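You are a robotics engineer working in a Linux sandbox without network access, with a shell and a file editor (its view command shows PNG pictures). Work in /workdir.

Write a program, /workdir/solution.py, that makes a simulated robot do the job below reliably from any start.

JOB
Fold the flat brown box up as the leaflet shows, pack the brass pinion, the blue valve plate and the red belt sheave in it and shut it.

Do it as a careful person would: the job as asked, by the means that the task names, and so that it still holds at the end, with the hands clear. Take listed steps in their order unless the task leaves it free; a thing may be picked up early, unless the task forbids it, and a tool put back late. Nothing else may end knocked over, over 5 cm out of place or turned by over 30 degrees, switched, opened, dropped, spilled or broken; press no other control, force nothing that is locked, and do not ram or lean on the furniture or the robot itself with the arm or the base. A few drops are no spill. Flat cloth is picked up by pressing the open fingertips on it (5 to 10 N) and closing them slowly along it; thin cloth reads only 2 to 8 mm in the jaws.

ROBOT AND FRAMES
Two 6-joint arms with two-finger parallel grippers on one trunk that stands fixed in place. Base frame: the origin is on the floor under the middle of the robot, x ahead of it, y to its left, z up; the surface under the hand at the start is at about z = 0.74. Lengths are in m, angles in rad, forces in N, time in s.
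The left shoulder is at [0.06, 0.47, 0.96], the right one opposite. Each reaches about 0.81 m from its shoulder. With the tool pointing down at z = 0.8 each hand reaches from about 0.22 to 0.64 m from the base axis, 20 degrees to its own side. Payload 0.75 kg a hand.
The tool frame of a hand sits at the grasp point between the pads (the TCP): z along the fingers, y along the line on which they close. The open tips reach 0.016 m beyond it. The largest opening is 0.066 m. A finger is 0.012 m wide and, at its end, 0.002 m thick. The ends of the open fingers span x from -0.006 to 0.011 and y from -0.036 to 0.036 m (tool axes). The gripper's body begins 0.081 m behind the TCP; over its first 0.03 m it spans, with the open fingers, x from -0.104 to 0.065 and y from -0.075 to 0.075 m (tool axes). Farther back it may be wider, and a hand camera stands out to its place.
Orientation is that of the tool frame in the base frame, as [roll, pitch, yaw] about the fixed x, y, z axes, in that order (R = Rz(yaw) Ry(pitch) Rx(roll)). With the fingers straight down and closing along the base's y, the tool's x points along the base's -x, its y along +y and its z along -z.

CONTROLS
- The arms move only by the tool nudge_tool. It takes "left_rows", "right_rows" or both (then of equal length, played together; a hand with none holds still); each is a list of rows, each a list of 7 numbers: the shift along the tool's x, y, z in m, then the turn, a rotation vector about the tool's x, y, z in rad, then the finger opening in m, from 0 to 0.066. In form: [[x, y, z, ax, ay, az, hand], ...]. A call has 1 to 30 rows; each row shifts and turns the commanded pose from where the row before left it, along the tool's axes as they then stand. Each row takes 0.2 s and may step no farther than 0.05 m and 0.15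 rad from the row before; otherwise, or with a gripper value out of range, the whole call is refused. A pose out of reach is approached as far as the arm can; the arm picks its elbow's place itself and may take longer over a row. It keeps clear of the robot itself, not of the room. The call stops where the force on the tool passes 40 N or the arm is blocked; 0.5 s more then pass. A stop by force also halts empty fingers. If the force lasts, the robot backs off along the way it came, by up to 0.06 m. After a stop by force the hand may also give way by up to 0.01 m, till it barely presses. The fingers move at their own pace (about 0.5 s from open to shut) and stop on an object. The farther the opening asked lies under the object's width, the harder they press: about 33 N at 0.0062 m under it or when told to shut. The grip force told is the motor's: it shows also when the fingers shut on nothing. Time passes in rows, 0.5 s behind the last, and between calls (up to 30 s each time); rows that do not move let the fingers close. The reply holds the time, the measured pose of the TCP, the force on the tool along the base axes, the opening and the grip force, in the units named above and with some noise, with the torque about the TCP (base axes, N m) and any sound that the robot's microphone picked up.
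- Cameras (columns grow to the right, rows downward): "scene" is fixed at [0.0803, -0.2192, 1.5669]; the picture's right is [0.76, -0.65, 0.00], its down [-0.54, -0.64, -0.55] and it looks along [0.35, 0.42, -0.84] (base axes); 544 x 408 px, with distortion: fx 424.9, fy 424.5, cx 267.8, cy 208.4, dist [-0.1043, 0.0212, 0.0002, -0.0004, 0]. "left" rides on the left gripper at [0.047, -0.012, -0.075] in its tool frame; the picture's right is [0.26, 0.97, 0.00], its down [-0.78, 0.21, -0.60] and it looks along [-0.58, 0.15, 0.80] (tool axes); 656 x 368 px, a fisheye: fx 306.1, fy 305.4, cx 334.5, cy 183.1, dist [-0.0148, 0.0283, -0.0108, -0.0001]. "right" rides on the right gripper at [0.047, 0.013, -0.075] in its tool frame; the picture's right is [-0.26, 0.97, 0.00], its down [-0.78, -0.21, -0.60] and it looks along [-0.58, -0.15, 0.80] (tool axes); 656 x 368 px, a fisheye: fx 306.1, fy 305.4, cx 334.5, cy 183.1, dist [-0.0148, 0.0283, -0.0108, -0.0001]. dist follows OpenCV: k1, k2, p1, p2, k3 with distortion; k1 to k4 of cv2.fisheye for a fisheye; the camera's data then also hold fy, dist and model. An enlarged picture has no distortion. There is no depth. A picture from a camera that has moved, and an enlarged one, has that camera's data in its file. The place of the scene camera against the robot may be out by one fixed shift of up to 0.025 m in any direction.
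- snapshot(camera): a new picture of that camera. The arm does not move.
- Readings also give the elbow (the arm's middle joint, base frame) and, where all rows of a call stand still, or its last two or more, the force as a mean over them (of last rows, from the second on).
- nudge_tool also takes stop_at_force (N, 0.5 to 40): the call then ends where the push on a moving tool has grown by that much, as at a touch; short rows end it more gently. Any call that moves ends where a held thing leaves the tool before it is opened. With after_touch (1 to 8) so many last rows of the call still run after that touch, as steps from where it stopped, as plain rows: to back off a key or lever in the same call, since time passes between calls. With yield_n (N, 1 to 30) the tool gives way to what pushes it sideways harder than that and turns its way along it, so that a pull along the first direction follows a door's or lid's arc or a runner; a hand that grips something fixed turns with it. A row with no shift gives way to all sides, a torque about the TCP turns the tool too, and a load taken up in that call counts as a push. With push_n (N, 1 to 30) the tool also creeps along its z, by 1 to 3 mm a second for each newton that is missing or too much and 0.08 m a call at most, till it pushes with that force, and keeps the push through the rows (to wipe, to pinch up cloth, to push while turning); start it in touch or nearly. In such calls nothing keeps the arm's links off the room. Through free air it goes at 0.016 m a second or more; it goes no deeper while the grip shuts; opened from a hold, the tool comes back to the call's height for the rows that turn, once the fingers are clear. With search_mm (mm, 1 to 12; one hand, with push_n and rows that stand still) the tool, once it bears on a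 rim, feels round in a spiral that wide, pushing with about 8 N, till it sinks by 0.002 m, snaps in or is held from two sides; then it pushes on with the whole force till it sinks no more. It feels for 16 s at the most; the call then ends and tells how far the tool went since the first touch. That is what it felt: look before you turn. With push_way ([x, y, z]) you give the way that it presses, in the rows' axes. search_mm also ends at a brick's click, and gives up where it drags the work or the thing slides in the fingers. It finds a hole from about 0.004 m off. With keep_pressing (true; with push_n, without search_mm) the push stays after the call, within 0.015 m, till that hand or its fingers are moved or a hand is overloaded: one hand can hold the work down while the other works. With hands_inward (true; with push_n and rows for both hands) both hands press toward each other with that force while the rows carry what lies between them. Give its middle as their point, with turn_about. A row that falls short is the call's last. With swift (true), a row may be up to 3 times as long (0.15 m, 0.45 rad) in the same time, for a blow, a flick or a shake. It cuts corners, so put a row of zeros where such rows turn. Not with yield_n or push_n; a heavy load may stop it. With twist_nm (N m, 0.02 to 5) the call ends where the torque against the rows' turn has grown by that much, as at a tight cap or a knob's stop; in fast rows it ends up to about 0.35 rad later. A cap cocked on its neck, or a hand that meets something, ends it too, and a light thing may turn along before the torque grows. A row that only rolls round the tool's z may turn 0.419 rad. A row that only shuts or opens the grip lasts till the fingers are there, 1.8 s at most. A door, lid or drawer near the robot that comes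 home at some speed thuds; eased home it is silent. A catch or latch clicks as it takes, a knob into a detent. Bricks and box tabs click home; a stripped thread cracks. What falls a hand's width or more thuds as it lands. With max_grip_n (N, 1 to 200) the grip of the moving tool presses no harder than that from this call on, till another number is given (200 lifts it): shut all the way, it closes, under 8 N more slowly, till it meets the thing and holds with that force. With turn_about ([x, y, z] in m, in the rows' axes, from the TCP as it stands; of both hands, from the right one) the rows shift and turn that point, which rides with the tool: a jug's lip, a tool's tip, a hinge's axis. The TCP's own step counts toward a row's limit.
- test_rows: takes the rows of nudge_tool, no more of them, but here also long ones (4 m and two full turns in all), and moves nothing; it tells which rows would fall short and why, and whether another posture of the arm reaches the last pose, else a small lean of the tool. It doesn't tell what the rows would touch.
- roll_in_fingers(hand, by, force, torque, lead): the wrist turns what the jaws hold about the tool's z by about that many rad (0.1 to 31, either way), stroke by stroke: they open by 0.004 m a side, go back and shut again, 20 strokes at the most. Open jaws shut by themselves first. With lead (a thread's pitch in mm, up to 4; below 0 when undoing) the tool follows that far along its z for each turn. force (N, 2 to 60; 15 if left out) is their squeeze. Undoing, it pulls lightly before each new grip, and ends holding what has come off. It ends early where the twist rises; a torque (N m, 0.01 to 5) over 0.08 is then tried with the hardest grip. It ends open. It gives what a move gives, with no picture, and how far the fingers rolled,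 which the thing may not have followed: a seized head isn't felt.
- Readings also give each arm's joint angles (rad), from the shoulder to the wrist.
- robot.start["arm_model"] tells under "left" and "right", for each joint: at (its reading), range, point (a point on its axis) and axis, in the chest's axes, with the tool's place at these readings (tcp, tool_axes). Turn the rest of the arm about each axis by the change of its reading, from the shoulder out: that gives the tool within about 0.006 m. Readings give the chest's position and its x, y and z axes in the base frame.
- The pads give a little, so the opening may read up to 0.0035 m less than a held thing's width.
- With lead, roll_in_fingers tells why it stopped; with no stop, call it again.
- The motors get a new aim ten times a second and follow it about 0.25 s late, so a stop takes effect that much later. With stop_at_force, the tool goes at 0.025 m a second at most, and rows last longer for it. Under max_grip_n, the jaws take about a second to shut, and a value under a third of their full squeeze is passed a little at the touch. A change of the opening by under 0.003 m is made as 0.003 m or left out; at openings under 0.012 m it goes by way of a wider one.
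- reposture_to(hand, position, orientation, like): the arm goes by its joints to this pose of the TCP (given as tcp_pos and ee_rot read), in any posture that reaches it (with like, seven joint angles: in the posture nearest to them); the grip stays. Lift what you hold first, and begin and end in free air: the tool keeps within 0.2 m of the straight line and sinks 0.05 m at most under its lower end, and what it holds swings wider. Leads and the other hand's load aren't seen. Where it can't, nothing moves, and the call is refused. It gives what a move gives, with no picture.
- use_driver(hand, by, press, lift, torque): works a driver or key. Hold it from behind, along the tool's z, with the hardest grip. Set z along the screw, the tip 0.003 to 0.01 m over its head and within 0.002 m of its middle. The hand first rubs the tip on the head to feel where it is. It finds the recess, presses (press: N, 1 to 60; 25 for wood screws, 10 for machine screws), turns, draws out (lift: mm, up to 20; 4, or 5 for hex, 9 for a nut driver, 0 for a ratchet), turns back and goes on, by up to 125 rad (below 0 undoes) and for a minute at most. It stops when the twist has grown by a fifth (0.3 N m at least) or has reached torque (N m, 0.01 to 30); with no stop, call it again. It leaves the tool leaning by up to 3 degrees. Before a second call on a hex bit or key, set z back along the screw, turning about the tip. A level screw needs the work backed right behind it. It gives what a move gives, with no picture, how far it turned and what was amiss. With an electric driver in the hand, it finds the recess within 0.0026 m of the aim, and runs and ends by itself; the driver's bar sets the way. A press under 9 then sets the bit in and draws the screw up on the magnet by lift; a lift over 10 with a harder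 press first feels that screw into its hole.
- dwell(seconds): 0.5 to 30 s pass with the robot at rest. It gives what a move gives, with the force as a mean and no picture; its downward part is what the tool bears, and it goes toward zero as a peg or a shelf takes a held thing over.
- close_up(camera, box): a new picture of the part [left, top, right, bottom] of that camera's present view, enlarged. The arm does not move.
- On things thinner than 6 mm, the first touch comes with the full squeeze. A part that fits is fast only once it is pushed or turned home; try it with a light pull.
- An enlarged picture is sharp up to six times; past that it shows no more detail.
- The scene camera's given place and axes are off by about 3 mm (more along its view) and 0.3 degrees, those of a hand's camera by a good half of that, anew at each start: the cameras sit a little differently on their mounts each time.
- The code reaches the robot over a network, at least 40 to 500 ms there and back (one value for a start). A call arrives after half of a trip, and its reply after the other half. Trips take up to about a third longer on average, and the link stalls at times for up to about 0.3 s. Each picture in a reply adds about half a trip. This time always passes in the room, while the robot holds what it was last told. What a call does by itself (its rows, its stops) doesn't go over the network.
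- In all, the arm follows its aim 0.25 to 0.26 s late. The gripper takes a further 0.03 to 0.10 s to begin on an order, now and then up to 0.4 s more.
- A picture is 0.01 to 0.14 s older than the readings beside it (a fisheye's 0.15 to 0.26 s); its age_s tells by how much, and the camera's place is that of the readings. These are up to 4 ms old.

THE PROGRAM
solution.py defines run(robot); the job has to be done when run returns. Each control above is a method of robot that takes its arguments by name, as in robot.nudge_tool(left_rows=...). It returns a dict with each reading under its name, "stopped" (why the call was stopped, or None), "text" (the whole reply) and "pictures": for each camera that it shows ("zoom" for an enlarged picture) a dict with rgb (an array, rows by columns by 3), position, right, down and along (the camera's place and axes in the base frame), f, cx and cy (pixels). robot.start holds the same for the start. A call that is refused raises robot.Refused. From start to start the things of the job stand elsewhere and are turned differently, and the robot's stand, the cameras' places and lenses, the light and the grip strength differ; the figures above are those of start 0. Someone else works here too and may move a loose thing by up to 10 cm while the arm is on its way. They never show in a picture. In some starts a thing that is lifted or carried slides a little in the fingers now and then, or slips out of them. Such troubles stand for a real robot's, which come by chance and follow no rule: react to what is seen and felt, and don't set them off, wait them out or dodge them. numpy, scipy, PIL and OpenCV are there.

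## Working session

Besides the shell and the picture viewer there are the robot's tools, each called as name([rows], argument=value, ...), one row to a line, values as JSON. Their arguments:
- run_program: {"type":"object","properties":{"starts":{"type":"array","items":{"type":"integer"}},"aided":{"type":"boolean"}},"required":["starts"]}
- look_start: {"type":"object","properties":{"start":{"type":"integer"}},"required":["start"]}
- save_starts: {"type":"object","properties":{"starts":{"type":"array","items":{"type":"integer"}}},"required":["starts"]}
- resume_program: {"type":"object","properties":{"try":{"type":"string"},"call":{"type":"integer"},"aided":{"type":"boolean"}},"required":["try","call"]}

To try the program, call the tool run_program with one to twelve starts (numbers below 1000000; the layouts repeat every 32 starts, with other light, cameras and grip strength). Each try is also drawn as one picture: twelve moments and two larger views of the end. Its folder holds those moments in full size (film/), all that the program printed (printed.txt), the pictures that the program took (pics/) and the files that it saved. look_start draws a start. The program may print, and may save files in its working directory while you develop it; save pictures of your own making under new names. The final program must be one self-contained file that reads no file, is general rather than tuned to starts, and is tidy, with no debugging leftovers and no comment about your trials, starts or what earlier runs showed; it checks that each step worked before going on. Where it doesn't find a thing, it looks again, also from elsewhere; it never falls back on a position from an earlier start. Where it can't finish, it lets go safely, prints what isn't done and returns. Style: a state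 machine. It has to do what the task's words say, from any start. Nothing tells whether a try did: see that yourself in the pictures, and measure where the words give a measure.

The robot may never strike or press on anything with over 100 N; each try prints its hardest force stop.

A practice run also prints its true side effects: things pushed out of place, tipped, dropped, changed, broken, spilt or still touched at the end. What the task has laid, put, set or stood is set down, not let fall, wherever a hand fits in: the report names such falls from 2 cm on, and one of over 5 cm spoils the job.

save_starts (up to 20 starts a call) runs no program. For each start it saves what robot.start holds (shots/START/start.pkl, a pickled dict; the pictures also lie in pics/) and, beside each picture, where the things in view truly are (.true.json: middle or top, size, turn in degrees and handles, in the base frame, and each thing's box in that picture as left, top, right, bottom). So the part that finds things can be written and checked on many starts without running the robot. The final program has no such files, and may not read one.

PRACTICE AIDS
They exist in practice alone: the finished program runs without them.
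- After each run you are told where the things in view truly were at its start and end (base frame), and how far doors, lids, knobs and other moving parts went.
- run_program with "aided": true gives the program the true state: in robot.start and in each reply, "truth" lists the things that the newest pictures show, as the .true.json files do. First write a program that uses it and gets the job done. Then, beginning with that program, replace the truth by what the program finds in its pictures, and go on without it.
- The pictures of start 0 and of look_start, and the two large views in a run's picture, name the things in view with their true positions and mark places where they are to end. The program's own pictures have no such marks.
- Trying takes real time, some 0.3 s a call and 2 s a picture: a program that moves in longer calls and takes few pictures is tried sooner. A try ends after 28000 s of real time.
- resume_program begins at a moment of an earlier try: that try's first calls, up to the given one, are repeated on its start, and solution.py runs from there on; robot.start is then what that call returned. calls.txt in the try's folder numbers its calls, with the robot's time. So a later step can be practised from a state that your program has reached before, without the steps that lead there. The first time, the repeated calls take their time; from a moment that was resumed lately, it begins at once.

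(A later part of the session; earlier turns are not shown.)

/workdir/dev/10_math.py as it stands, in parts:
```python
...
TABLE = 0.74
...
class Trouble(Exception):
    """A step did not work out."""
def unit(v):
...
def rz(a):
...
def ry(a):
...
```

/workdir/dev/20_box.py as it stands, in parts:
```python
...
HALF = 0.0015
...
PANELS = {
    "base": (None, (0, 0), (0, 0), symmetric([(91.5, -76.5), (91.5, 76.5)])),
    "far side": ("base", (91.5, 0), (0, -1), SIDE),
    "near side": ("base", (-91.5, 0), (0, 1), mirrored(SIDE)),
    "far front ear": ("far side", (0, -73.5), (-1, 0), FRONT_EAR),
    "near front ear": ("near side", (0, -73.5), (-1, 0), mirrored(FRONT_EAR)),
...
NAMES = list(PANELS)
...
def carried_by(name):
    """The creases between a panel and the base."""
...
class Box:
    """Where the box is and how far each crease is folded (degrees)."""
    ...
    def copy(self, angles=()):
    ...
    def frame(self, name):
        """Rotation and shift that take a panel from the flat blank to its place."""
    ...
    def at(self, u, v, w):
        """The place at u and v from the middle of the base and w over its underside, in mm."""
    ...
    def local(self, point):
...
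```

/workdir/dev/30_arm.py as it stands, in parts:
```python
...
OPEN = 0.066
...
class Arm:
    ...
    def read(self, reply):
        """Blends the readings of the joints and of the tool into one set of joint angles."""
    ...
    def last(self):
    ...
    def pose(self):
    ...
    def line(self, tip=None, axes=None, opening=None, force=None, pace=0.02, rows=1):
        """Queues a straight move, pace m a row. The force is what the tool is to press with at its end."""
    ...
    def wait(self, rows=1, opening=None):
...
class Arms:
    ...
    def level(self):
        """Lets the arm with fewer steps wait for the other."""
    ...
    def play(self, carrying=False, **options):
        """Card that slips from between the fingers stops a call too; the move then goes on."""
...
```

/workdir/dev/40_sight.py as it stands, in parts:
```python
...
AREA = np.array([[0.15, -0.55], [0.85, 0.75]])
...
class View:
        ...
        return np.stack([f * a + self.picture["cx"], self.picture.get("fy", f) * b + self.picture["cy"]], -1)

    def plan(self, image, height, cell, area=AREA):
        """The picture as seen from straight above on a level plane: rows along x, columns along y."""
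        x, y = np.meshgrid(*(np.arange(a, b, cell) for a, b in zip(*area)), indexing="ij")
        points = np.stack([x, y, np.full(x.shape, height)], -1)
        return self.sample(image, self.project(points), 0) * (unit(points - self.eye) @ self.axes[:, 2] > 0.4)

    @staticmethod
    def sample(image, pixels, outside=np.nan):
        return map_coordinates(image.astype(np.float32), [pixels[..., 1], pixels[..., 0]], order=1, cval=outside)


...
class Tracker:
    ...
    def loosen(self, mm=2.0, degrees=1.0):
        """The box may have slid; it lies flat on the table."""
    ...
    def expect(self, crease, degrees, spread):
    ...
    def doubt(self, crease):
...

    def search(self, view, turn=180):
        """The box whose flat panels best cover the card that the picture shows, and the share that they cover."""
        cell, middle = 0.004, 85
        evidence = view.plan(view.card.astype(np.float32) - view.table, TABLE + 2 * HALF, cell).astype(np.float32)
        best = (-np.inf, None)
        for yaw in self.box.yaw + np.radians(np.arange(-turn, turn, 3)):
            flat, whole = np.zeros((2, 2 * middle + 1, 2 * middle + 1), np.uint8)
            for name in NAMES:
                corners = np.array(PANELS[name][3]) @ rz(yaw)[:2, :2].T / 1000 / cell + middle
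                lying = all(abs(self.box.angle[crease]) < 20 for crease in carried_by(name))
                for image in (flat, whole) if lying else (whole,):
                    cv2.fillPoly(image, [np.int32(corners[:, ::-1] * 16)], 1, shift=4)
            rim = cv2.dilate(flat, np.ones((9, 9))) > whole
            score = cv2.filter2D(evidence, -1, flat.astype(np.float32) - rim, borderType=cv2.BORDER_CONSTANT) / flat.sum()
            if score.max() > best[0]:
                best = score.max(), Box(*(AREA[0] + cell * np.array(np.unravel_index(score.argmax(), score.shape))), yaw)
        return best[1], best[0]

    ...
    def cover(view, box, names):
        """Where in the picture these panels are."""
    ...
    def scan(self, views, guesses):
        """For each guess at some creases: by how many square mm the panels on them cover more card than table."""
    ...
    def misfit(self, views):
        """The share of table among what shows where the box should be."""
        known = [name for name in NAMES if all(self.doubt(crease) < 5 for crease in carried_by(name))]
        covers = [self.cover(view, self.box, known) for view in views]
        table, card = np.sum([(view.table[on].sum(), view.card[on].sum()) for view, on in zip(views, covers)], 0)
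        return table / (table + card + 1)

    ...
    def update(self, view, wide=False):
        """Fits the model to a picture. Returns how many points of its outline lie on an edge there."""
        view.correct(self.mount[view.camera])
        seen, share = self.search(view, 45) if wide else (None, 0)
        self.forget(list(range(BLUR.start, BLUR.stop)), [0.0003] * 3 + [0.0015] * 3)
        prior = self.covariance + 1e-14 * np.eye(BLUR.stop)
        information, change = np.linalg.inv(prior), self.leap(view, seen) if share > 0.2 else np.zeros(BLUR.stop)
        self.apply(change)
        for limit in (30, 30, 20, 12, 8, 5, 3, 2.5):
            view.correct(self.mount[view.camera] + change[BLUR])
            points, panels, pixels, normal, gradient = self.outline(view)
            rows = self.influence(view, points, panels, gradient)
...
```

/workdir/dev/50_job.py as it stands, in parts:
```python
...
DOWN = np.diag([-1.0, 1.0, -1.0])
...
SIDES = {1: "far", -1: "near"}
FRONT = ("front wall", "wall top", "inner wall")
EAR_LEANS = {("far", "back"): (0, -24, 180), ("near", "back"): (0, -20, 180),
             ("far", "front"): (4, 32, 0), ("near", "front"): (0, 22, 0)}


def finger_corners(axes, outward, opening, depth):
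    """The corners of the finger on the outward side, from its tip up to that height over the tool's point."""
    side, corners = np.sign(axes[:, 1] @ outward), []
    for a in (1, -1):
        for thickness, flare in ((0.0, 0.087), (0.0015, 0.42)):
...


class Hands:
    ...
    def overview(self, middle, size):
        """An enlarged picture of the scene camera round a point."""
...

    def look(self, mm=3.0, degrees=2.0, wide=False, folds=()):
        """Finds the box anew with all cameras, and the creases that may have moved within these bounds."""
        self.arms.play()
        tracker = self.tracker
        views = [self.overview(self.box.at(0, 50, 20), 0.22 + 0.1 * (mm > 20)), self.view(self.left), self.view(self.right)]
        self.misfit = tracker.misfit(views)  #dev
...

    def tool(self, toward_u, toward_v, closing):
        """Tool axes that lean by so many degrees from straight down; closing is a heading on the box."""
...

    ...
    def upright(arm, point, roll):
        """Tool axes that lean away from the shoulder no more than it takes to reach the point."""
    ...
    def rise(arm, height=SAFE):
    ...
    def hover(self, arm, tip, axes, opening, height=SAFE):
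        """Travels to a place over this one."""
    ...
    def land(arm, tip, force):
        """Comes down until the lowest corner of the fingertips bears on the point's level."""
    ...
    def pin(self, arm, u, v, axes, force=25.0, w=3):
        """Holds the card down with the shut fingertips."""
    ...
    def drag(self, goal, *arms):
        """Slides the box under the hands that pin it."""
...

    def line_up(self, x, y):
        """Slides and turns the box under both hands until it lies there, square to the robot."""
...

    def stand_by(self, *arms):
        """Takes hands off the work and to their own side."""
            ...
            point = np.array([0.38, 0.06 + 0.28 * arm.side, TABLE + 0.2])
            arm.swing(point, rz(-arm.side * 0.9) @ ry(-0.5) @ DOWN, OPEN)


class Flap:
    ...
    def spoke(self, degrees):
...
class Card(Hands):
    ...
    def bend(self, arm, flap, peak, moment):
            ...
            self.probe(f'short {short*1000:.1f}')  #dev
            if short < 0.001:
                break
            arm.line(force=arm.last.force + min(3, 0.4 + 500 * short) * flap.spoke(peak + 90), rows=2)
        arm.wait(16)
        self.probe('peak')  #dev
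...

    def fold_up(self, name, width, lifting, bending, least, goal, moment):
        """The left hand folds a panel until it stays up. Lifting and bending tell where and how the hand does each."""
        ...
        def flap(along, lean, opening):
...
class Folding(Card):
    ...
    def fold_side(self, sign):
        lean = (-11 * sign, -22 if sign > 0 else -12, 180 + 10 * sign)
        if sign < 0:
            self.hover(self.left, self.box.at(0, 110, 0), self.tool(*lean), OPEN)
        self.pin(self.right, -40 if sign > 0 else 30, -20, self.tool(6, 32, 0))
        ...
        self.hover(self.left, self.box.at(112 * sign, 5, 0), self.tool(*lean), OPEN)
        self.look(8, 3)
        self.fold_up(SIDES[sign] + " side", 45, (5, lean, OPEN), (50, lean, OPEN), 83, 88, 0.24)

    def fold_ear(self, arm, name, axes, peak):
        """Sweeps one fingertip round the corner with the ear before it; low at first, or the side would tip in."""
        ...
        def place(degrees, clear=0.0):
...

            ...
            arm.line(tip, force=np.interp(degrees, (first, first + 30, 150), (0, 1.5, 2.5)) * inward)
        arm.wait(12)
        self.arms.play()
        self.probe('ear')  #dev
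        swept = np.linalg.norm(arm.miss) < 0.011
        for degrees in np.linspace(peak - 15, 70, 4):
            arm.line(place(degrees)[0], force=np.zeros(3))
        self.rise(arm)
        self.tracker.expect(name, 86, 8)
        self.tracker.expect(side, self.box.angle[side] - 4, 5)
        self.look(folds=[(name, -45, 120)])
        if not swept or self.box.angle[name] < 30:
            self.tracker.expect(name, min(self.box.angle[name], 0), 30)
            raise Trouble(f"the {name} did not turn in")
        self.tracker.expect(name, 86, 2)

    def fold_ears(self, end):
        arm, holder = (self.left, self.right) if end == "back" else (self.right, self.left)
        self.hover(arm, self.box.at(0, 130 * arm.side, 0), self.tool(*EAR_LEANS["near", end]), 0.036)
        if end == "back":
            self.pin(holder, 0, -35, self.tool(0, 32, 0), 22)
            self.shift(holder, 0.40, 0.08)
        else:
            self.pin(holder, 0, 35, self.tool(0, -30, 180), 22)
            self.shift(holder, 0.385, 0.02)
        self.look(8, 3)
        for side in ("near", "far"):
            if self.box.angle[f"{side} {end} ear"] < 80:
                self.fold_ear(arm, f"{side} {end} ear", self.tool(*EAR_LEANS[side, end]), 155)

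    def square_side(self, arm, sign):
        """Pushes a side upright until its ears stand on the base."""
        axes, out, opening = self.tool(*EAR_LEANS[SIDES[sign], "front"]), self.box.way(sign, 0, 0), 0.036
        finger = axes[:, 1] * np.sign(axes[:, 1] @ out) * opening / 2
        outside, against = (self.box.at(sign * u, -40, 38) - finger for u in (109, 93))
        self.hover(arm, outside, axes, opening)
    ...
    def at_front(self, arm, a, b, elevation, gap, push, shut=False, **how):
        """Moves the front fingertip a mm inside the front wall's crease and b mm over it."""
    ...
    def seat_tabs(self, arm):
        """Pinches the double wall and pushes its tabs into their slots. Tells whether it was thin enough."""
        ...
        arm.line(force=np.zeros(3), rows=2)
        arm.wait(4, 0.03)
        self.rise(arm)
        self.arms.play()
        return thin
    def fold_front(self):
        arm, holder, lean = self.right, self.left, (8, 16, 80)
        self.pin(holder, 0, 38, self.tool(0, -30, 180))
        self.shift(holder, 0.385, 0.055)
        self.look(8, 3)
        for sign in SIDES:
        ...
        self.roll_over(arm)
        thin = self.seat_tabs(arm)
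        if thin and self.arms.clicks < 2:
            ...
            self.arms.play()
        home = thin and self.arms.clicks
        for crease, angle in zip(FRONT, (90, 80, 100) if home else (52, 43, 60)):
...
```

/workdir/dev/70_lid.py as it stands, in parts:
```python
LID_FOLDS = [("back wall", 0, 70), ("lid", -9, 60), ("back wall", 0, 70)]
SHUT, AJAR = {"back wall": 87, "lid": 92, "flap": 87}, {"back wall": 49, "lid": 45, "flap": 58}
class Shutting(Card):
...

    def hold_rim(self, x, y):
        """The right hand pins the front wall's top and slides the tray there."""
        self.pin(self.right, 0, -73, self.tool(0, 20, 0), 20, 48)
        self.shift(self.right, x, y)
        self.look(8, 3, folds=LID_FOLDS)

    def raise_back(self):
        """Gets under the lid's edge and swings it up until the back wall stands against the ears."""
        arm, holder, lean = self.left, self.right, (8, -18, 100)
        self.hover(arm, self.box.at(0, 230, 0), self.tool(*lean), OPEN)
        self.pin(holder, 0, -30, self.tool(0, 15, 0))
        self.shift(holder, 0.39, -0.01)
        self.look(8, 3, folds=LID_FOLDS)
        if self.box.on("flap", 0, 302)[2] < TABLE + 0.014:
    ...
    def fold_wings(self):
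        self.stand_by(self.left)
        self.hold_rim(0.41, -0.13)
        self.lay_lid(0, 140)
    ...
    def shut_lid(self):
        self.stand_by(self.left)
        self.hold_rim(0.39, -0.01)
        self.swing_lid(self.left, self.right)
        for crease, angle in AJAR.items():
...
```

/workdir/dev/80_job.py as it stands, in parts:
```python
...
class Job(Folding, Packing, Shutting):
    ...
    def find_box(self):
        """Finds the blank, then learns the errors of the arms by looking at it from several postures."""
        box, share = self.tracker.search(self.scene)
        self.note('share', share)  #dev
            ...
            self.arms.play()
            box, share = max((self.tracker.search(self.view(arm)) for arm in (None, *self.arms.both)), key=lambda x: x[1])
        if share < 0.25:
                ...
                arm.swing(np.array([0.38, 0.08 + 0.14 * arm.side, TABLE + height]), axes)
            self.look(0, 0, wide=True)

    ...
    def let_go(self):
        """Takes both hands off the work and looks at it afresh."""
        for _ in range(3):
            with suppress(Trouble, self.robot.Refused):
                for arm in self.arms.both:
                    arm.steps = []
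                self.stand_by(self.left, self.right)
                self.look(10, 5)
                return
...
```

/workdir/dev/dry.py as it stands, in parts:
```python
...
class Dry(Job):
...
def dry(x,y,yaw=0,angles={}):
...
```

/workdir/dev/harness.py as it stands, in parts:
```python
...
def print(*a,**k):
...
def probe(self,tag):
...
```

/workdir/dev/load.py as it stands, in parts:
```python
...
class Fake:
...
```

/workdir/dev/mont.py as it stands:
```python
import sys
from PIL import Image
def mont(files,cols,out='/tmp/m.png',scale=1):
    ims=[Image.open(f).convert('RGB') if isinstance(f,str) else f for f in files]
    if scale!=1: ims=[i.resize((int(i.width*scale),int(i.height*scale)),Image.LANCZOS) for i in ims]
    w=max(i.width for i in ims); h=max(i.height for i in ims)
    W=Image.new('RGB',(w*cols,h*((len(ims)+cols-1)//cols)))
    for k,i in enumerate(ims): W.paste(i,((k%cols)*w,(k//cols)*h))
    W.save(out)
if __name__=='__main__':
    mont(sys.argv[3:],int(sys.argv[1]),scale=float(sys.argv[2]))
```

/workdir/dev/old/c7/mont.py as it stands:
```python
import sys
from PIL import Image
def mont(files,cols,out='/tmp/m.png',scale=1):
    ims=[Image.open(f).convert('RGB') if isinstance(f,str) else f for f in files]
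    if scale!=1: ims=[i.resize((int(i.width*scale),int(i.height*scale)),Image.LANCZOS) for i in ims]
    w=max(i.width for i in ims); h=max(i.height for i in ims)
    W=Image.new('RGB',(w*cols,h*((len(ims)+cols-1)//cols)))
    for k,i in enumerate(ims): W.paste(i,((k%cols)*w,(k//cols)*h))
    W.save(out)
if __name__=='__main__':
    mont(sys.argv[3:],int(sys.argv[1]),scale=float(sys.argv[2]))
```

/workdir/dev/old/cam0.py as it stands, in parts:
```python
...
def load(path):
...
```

```bash
cd /workdir && sed -n '66,80p' runs/073_start8/calls.txt | cut -c1-250; python3 dev/mont.py 1 0.75 runs/073_start1/d_191.jpg runs/073_start1/d_179.jpg runs/073_start8/d_297.jpg
```

```text
66 127.7 s close_up
67 128.3 s snapshot
68 128.8 s snapshot
69 132.2 s nudge_tool
70 134.2 s nudge_tool
71 134.6 s close_up
72 135.1 s snapshot
73 135.7 s snapshot
74 140.3 s nudge_tool
75 140.7 s close_up
76 141.2 s snapshot
77 141.8 s snapshot
78 144.9 s nudge_tool
79 146.9 s nudge_tool
80 147.3 s close_up
```

View /tmp/m.png

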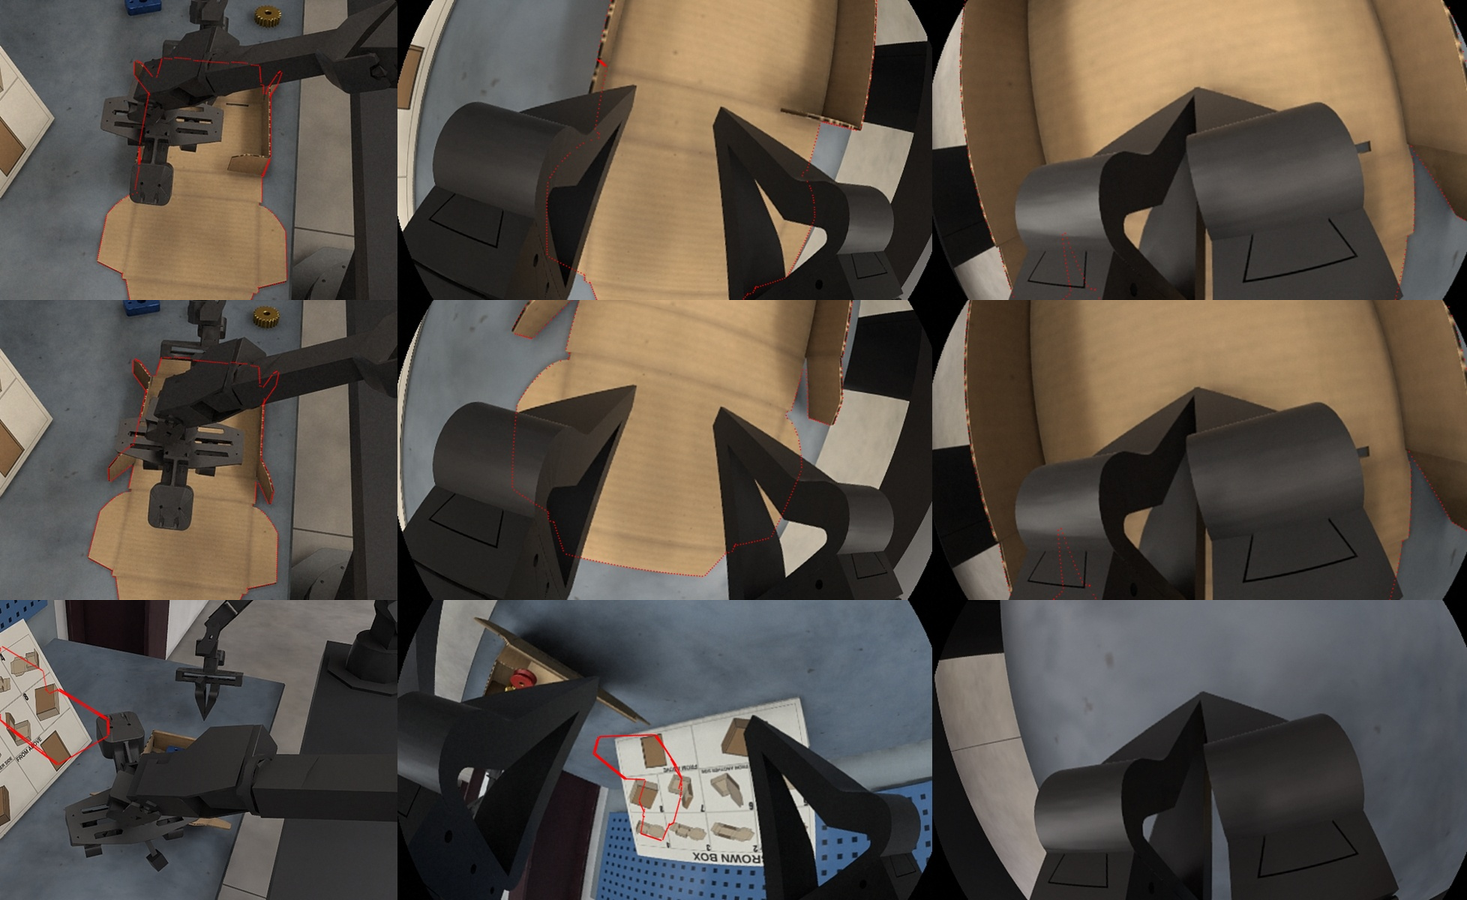

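```bash
cd /workdir && mkdir -p dev/old/c8 && cp dev/[1-8]*.py dev/old/c8/ && python3 - <<'E'
import re
def sub(f,a,b,n=1):
    s=open(f).read(); assert s.count(a)>=1,(f,a); open(f,'w').write(s.replace(a,b) if n==0 else s.replace(a,b,n))
def block(f,start,end,new):
    s=open(f).read(); i=s.index(start); j=s.index(end,i) if end else len(s); open(f,'w').write(s[:i]+new+s[j:])
open('dev/ed.py','w').write('''def sub(f,a,b,n=1):
    f='/workdir/dev/'+f; s=open(f).read(); assert s.count(a)>=1,(f,a); open(f,'w').write(s.replace(a,b) if n==0 else s.replace(a,b,n))
def block(f,start,end,new):
    f='/workdir/dev/'+f; s=open(f).read(); i=s.index(start); j=s.index(end,i) if end else len(s); open(f,'w').write(s[:i]+new+s[j:])
''')
exec(open('dev/ed.py').read())
block('40_sight.py','    def search(self','    @staticmethod\n    def cover','''    def known(self, degrees):
        """The panels whose creases are known that well."""
        return [name for name in NAMES if all(self.doubt(crease) < degrees for crease in carried_by(name))]

    def stencil(self, eye, yaw, cell):
        """The box's shadow on the table round its middle, as cast from the eye, with a rim of the other sign."""
        box, middle = self.box.copy(), 90
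        box.axes = rz(yaw)
        sure, whole = np.zeros((2, 2 * middle + 1, 2 * middle + 1), np.uint8)
        for name in NAMES:
            axes, shift = box.frame(name)
            rays = np.array(PANELS[name][3]) / 1000 @ axes[:, :2].T + shift - eye
            stretch = 1 / np.maximum(rays[:, 2:] / (box.origin[2] - eye[2]), 0.1)
            corners = (eye + rays * stretch - box.origin)[:, 1::-1] / cell + middle
            for image in (sure, whole) if name in self.known(10) and stretch.max() < 1.3 else (whole,):
                cv2.fillPoly(image, [np.int32(corners * 16)], 1, shift=4)
        return (sure.astype(np.float32) - (cv2.dilate(sure, np.ones((9, 9))) > whole)) / sure.sum()

    def search(self, views, turn, reach):
        """The place near the present one where the box covers most card, and how much of itself it covers."""
        cell, best = 0.004, (-np.inf, None)
        plans = [view.plan(view.card.astype(np.float32) - view.table, TABLE + 2 * HALF, cell) for view in views]
        places = AREA[0] + cell * np.moveaxis(np.indices(plans[0].shape), 0, -1)
        too_far = np.linalg.norm(places - self.box.origin[:2], axis=-1) > reach
        for yaw in self.box.yaw + np.radians(np.arange(-turn, turn, 3)):
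            score = sum(cv2.filter2D(plan, -1, self.stencil(view.eye, yaw, cell), borderType=cv2.BORDER_CONSTANT)
                        for view, plan in zip(views, plans)) - 10 * too_far
            if score.max() > best[0]:
                best = score.max(), Box(*places.reshape(-1, 2)[score.argmax()], yaw)
        return best[1], best[0]

    def relocate(self, views):
        seen, share = self.search(views, 45, 0.16)
        if share < 0.25:
            raise Trouble("the box is out of sight")
        self.box.origin, self.box.axes = seen.origin, seen.axes
        self.loosen(12, 4)

''')
sub('40_sight.py','''        known = [name for name in NAMES if all(self.doubt(crease) < 5 for crease in carried_by(name))]
        covers = [self.cover(view, self.box, known) for view in views]''','''        covers = [self.cover(view, self.box, self.known(5)) for view in views]''')
sub('40_sight.py','self.search(view, 45) if wide','self.search([view], 18, 0.1) if wide')
block('50_job.py','    def look(self','    def tool(self','''    def look(self, mm=3.0, degrees=2.0, folds=(), calibrating=False):
        """Finds the box anew with all cameras, and the creases that may have moved within these bounds."""
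        self.arms.play()
        tracker = self.tracker
        views = [self.overview(self.box.at(0, 50, 20), 0.22 + mm / 300), self.view(self.left), self.view(self.right)]
        self.misfit = tracker.misfit(views)  #dev
        if not calibrating and (mm > 15 or tracker.misfit(views) > 0.12):
            tracker.relocate(views)
        for _ in range(2):
            before = self.box.origin.copy()
            tracker.loosen(mm, degrees)
            for crease, low, high in folds:
                angles = np.arange(low, high + 1, 3.0)
                scores = tracker.scan(views, [{crease: a} for a in angles]) - np.abs(angles - self.box.angle[crease])
                tracker.expect(crease, angles[scores.argmax()], 6)
            self.fits = [tracker.update(view, calibrating) for view in views]
            if not folds or np.linalg.norm(self.box.origin - before) < 0.004:
                break
        return views

''')
block('50_job.py','    def line_up(self','    def stand_by','''    def check_hold(self, arm, folds=()):
        """Looks whether the fingertips have kept their place on the card."""
        spot = self.box.local(arm.pose[0])
        self.look(8, 3, folds)
        if np.linalg.norm((self.box.local(arm.pose[0]) - spot)[:2]) > 20:
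            raise Trouble("the fingertips have slid on the card")

    def line_up(self, x, y):
        """Slides and turns the box under both hands until it lies there, square to the robot."""
        goal = Box(x, y, -0.02)
        for _ in range(5):
            if np.linalg.norm(self.box.origin - goal.origin) < 0.02 and abs(self.box.yaw) < 0.06:
                return
            back = 190 if self.box.at(0, 190, 0)[0] > 0.29 else 70
            front = -150 if self.box.angle["front wall"] + self.box.angle["wall top"] < 10 else -30
            points = {self.left: self.box.at(0, back, 2), self.right: self.box.at(0, front, 2)}
            arms = [arm for arm in points if np.linalg.norm(points[arm] - arm.shoulder) < 0.72]
            if not arms:
                break
            for arm in arms:
                self.hover(arm, points[arm], self.upright(arm, points[arm], -90 * arm.side), 0.0)
            self.arms.level()
            for arm in arms:
                self.land(arm, points[arm], 18)
            before = self.box.origin.copy()
            self.look()
            if np.linalg.norm(self.box.origin - before) < 0.02:
                self.drag(goal if len(arms) > 1 else Box(x, y, self.box.yaw), *arms)
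            for arm in arms:
                self.rise(arm)
            self.look(20, 5)
        raise Trouble("the box does not slide into place")

''')
sub('50_job.py','rz(-arm.side * 0.9) @ ry(-0.5) @ DOWN, OPEN)','rz(-arm.side * 1.5) @ DOWN, OPEN)')
sub('50_job.py','''            if short < 0.001:
                break
            arm.line(force=arm.last.force + min(3, 0.4 + 500 * short) * flap.spoke(peak + 90), rows=2)
''','''            if short < 0.0012:
                arm.line(force=0.7 * arm.last.force)
                break
            arm.line(force=arm.last.force + min(3, 0.3 + 500 * short) * flap.spoke(peak + 90), rows=2)
''')
sub('50_job.py','''OPEN)
        self.look(8, 3)
        self.fold_up(SIDES''','''OPEN)
        self.check_hold(self.right)
        self.fold_up(SIDES''')
block('50_job.py','EAR_LEANS = {','\n\n\ndef finger_corners','''EAR_LEANS = {("far", "back"): (-8, -24, 180), ("near", "back"): (4, -20, 180),
             ("far", "front"): (0, 33, 0), ("near", "front"): (3, 22, 0)}''')
block('50_job.py','''        self.probe('ear')  #dev''','    def square_side','''        self.probe('ear')  #dev
        for degrees in np.linspace(peak - 15, 70, 4):
            arm.line(place(degrees)[0], force=np.zeros(3))
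        self.tracker.expect(name, 86, 8)
        self.tracker.expect(side, self.box.angle[side] - 4, 5)

    def fold_ears(self, end):
        arm, holder = (self.left, self.right) if end == "back" else (self.right, self.left)
        ears = [(f"{side} {end} ear", -45, 90) for side in ("near", "far")]

        def step_back():
            self.hover(arm, self.box.at(0, 130 * arm.side, 0), self.tool(*EAR_LEANS["near", end]), 0.036)

        step_back()
        if end == "back":
            self.pin(holder, 0, -35, self.tool(0, 32, 0))
            self.shift(holder, 0.40, 0.08)
        else:
            self.pin(holder, 0, 35, self.tool(0, -30, 180))
            self.shift(holder, 0.385, 0.015)
        for _ in range(6):
            step_back()
            self.check_hold(holder, ears)
            out = [name for name, _, _ in ears if self.box.angle[name] < 30]
            for name in {name for name, _, _ in ears}.difference(out):
                self.tracker.expect(name, 87, 2)
            if not out:
                return
            self.fold_ear(arm, out[0], self.tool(*EAR_LEANS[out[0].split()[0], end]), 155)
        raise Trouble(f"the {end} ears do not turn in")

''')
sub('50_job.py','''        arm.wait(12)
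        self.arms.play()
''','''        arm.wait(12)
''')
sub('50_job.py','''        self.shift(holder, 0.385, 0.055)
        self.look(8, 3)''','''        self.shift(holder, 0.385, 0.055)
        self.check_hold(holder)''')
block('50_job.py','        thin = self.seat_tabs(arm)','        home = thin','''        for _ in range(3):
            thin = self.seat_tabs(arm)
            if not thin or self.arms.clicks >= 2:
                break
        self.rise(arm)
''')
sub('50_job.py','''        arm.wait(4, 0.03)
        self.rise(arm)
        self.arms.play()''','''        arm.wait(4, 0.03)
        self.at_front(arm, 22.5, 18, 88, 26, (0, 0), rows=3)
        self.arms.play()''')
block('70_lid.py','    def hold_rim','    def raise_back','''    def tow(self, x, y):
        """Hooks the right fingertips behind the front wall and draws the tray there."""
        arm = self.right
        for _ in range(3):
            way = np.r_[(x, y) - self.box.origin[:2], 0]
            if way[1] > -0.02:
                return
            self.hover(arm, self.box.at(0, -42, 0), self.tool(0, 8, 0), 0.0)
            arm.line(self.box.at(0, -42, 30), pace=0.012)
            arm.line(self.box.at(0, -54, 30) + way, force=2 * unit(way), pace=0.012)
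            arm.line(self.box.at(0, -44, 30) + way, force=np.zeros(3), rows=2)
            self.rise(arm, TABLE + 0.12)
            self.box.origin = self.box.origin + way
            self.look(10, 5, LID_FOLDS)
        raise Trouble("the tray does not come along")

''')
sub('70_lid.py','''        self.shift(holder, 0.39, -0.01)
        self.look(8, 3, folds=LID_FOLDS)''','''        self.shift(holder, 0.39, -0.01)
        self.check_hold(holder, LID_FOLDS)''')
sub('70_lid.py','self.hold_rim(0.41, -0.13)','self.tow(0.41, -0.13)')
sub('70_lid.py','''            self.look(8, 3)
            self.fold_up(SIDES[sign] + " wing", 38.5, (195, lean, OPEN), (222, lean, 0.03), 87, 92, 0.15)''','''            self.arms.play()
            self.check_hold(self.right)
            self.fold_up(SIDES[sign] + " wing", 38.5, (195, lean, OPEN), (222, lean, 0.03), 86, 91, 0.13)''')
sub('70_lid.py','''        self.hold_rim(0.39, -0.01)
''','''        self.pin(self.right, 0, -73, self.tool(0, 20, 0), 20, 48)
        self.shift(self.right, 0.39, max(-0.01, self.box.origin[1]))
        self.check_hold(self.right, LID_FOLDS)
''')
sub('50_job.py','''        spot = self.box.local(arm.pose[0])
        self.look(8''','''        self.arms.play()
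        spot = self.box.local(arm.pose[0])
        self.look(8''')
sub('70_lid.py','''            self.arms.play()
            self.check_hold(self.right)''','''            self.check_hold(self.right)''')
sub('80_job.py','self.tracker.search(self.scene)','self.tracker.search([self.scene], 180, np.inf)')
sub('80_job.py','max((self.tracker.search(self.view(arm)) for arm in (None, *self.arms.both)), key=lambda x: x[1])','self.tracker.search([self.view(arm) for arm in (None, *self.arms.both)], 180, np.inf)')
sub('80_job.py','self.look(0, 0, wide=True)','self.look(0, 0, calibrating=True)')
sub('80_job.py','self.look(10, 5)','self.look(20, 5)')
E
cat dev/load.py; cat > /tmp/t.py <<'E'
exec(open('/workdir/dev/dry.py').read())
import time
A={'far side':90,'near side':90,'far back ear':-25,'near back ear':-25,'far front ear':-25,'near front ear':-25}
for yaw in (-3,6):
    j=dry(0.41,0.085,yaw,A)
    j.fold_ears('back'); j.fold_ears('front')
for s in range(16):
    st=pickle.load(open(f'/workdir/shots/{s}/start.pkl','rb')); j=Dry(Fake(st)); t=time.time(); b,sh=j.tracker.search([j.scene],180,np.inf); print(s,b.origin[:2],round(np.degrees(b.yaw)),round(sh,2),round(time.time()-t,1),end=' | ')
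E
python3 /tmp/t.py | cut -c1-1200
```

```text
import glob,sys,json
sys.path.insert(0,'/workdir/dev')
for f in sorted(glob.glob('/workdir/dev/[1-8]*.py'))+['/workdir/dev/dbg.py']: exec(compile(open(f).read(),f,'exec'))
from PIL import Image
from mont import mont
class Fake:
    def __init__(s,start): s.start=start
exec(open('/workdir/dev/geo.py').read())
check_hold/fold_ears         n= 26 gap=103@5 l: body 130 FL@14 q3 1.21 q5 0.70 dq 0.07 x 0.36..0.46 q456 [-0.5  0.7 -1.7] | r: body 28 table@21 q3 1.20 q5 0.62 dq 0.10 x 0.33..0.48 q456 [0.6 0.6 2.1]
check_hold/fold_ears         n= 52 gap=44@29 l: body 63 L@17 q3 1.92 q5 0.33 dq 0.11 x 0.22..0.46 q456 [-0.5  0.7 -1.7] | r: body 28 table@0 q3 1.21 q5 0.62 dq 0.00 x 0.33..0.48 q456 [0.6 0.6 2.1]
check_hold/fold_ears         n= 53 gap=55@30 l: body 51 L@20 q3 1.13 q5 0.70 dq 0.22 x 0.36..0.62 q456 [-0.5  0.7 -1.7] | r: body 28 table@0 q3 1.21 q5 0.62 dq 0.00 x 0.33..0.48 q456 [0.6 0.6 2.1]
drag/shift                   n= 31 gap=48@5 l: body 14 nBE@28 q3 1.63 q5 0.57 dq 0.08 x 0.31..0.49 q456 [-0.8  0.6 -1.6] | r: body 28 table@0 q3 1.20 q5 0.62 dq 0.11 x 0.33..0.48 q456 [0.3 0.7 2.2]
check_hold/fold_ears         n=  4 gap=76@0 l: body 30 L@0 q3 1.63 q5 0.57 dq 0.00 x 0.31..0.47 q456 [-0.8  0.6 -1.6] | r: body 121 fFE@0 q3 1.52 q5 0.61 dq 0.18 x 0.32..0.45 q456 [0.4 0.6 2.1]
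check_hold/fold_ears         n= 52 gap=38@29 l: body 30 L@0 q3 1.63 q5 0.57 dq 0.00 x 0.31..0.47 q456 [-0.8  0.6 -1.6] | r: body 61 nFE@29 q3 1.65 q5 0.28 dq 0.12 x 0.18..0.42 q456 [0.4 0.6 2.1]
check_hold/fold_ears         n= 53 gap=56@30 l: body 30 L@0 q3 1.63 q5 0.57 dq 0.00 x 0.31..0.47 q456 [-0.8  0.6 -1.6] | r: body 34 table@15 q3 1.33 q5 0.54 dq 0.19 x 0.32..0.57 q456 [0.4 0.6 2.1]
check_hold/fold_ears         n= 26 gap=88@10 l: body 130 FL@15 q3 1.21 q5 0.59 dq 0.07 x 0.34..0.43 q456 [-0.4  0.6 -1.9] | r: body 28 table@21 q3 1.09 q5 0.76 dq 0.10 x 0.34..0.50 q456 [0.6 0.8 1.9]
check_hold/fold_ears         n= 52 gap=44@29 l: body 63 nW@15 q3 1.95 q5 0.23 dq 0.12 x 0.20..0.44 q456 [-0.4  0.6 -1.9] | r: body 28 table@0 q3 1.09 q5 0.76 dq 0.00 x 0.34..0.50 q456 [0.6 0.8 1.9]
check_hold/fold_ears         n= 53 gap=55@30 l: body 51 L@20 q3 1.36 q5 0.59 dq 0.19 x 0.34..0.60 q456 [-0.4  0.6 -1.9] | r: body 28 table@0 q3 1.09 q5 0.76 dq 0.00 x 0.34..0.50 q456 [0.6 0.8 1.9]
drag/shift                   n= 31 gap=48@5 l: body 12 nBE@28 q3 1.71 q5 0.44 dq 0.09 x 0.30..0.48 q456 [-0.8  0.4 -1.8] | r: body 28 table@0 q3 1.09 q5 0.76 dq 0.11 x 0.34..0.50 q456 [0.4 0.8 2. ]
check_hold/fold_ears         n=  4 gap=81@0 l: body 30 L@0 q3 1.71 q5 0.44 dq 0.00 x 0.30..0.45 q456 [-0.8  0.4 -1.8] | r: body 121 fFE@0 q3 1.39 q5 0.72 dq 0.18 x 0.35..0.47 q456 [0.4 0.7 1.8]
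check_hold/fold_ears         n= 52 gap=38@29 l: body 30 L@0 q3 1.71 q5 0.44 dq 0.00 x 0.30..0.45 q456 [-0.8  0.4 -1.8] | r: body 61 nFE@29 q3 1.63 q5 0.36 dq 0.11 x 0.20..0.45 q456 [0.4 0.7 1.8]
check_hold/fold_ears         n= 53 gap=56@30 l: body 30 L@0 q3 1.71 q5 0.44 dq 0.00 x 0.30..0.45 q456 [-0.8  0.4 -1.8] | r: body 34 table@12 q3 1.07 q5 0.69 dq 0.17 x 0.35..0.60 q456 [0.4 0.7 1.8]
0 [0.45  0.198] 21 0.98 0.7 | 1 [0.39 0.09] 21 1.11 0.7 | 2 [0.41 0.21] 18 1.13 0.7 | 3 [0.486 0.146] 12 1.12 1.0 | 4 [ 0.398 -0.002] -30 0.91 0.9 | 5 [0.522 0.222] 3 1.02 0.7 | 6 [0.378 0.354] 3 0.99 0.7 | 7 [0.35  0.082] 3 1.07 0.7 | 8 [0.466 0.146] 30 1.14 0.7 | 9 [0.434 0.166] -12 1.12 0.7 | 10 [0.382 0.122] -36 1.13 0.7 | 11 [0.37  0.234] -39 0.94 0.7 | 12 [0.326 0.166] 18 0.93 0.8 | 13 [0.346 0.122] 12 1.12 0.8 | 14 [0.41  0.042] -9 1.06 0.8 | 15 [0.442 0.034] -27 1.09 0.8 | 
```

```bash
cd /workdir && python3 - <<'E'
exec(open('dev/ed.py').read())
sub('50_job.py','(-8, -24, 180), ("near", "back"): (4, -20, 180)','(-6, -24, 180), ("near", "back"): (2, -20, 180)')
sub('50_job.py','(3, 22, 0)}','(0, 22, 0)}')
sub('40_sight.py','box, middle = self.box.copy(), 90','box, known, middle = self.box.copy(), self.known(10), 90')
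sub('40_sight.py','if name in self.known(10) and','if name in known and')
sub('50_job.py','''    def stand_by(self''','''    def straighten(self):
        if abs(self.box.yaw) > 0.16:
            self.line_up(0.39, 0.06)

    def stand_by(self''')
sub('50_job.py','''        lean = (-11 * sign, -22 if sign > 0 else -12, 180 + 10 * sign)
''','''        lean = (-11 * sign, -22 if sign > 0 else -12, 180 + 10 * sign)
        self.straighten()
''')
sub('50_job.py','''        step_back()
        if end == "back":''','''        self.straighten()
        step_back()
        if end == "back":''')
sub('50_job.py','''        self.pin(holder, 0, 38, self.tool(0, -30, 180))''','''        self.straighten()
        self.hover(arm, self.box.at(0, -130, 0), self.tool(*EAR_LEANS["near", "front"]), 0.036)
        self.pin(holder, 0, 38, self.tool(0, -30, 180))''')
sub('70_lid.py','''        self.hover(arm, self.box.at(0, 230, 0), self.tool(*lean), OPEN)
''','''        self.straighten()
        self.hover(arm, self.box.at(0, 230, 0), self.tool(*lean), OPEN)
''')
block('70_lid.py','''        self.arms.play()
        views = [self.overview(self.box.at(0, 30, 60)''',None,'''        for crease, angle in SHUT.items():
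            self.tracker.expect(crease, angle, 2 if crease == "back wall" else 6)
        guesses = [{**SHUT, "lid": lid} for lid in range(92, 70, -4)] + [AJAR]
        scores = self.tracker.scan(self.look(8, 3), guesses)
        self.note('shut', np.round(scores - scores.max()))  #dev
        seen = guesses[np.argmax(scores > scores.max() - 300)]
        for crease, angle in seen.items():
            self.tracker.expect(crease, angle, 4)
        if seen["lid"] < 88:
            raise Trouble("the lid did not stay down")
''')
E
dev/mk <<'E'
PROBE=['peak','kinked','rolled','top','in','ear']
def run(robot): whole(robot)
E
```

```text
(no output)
```

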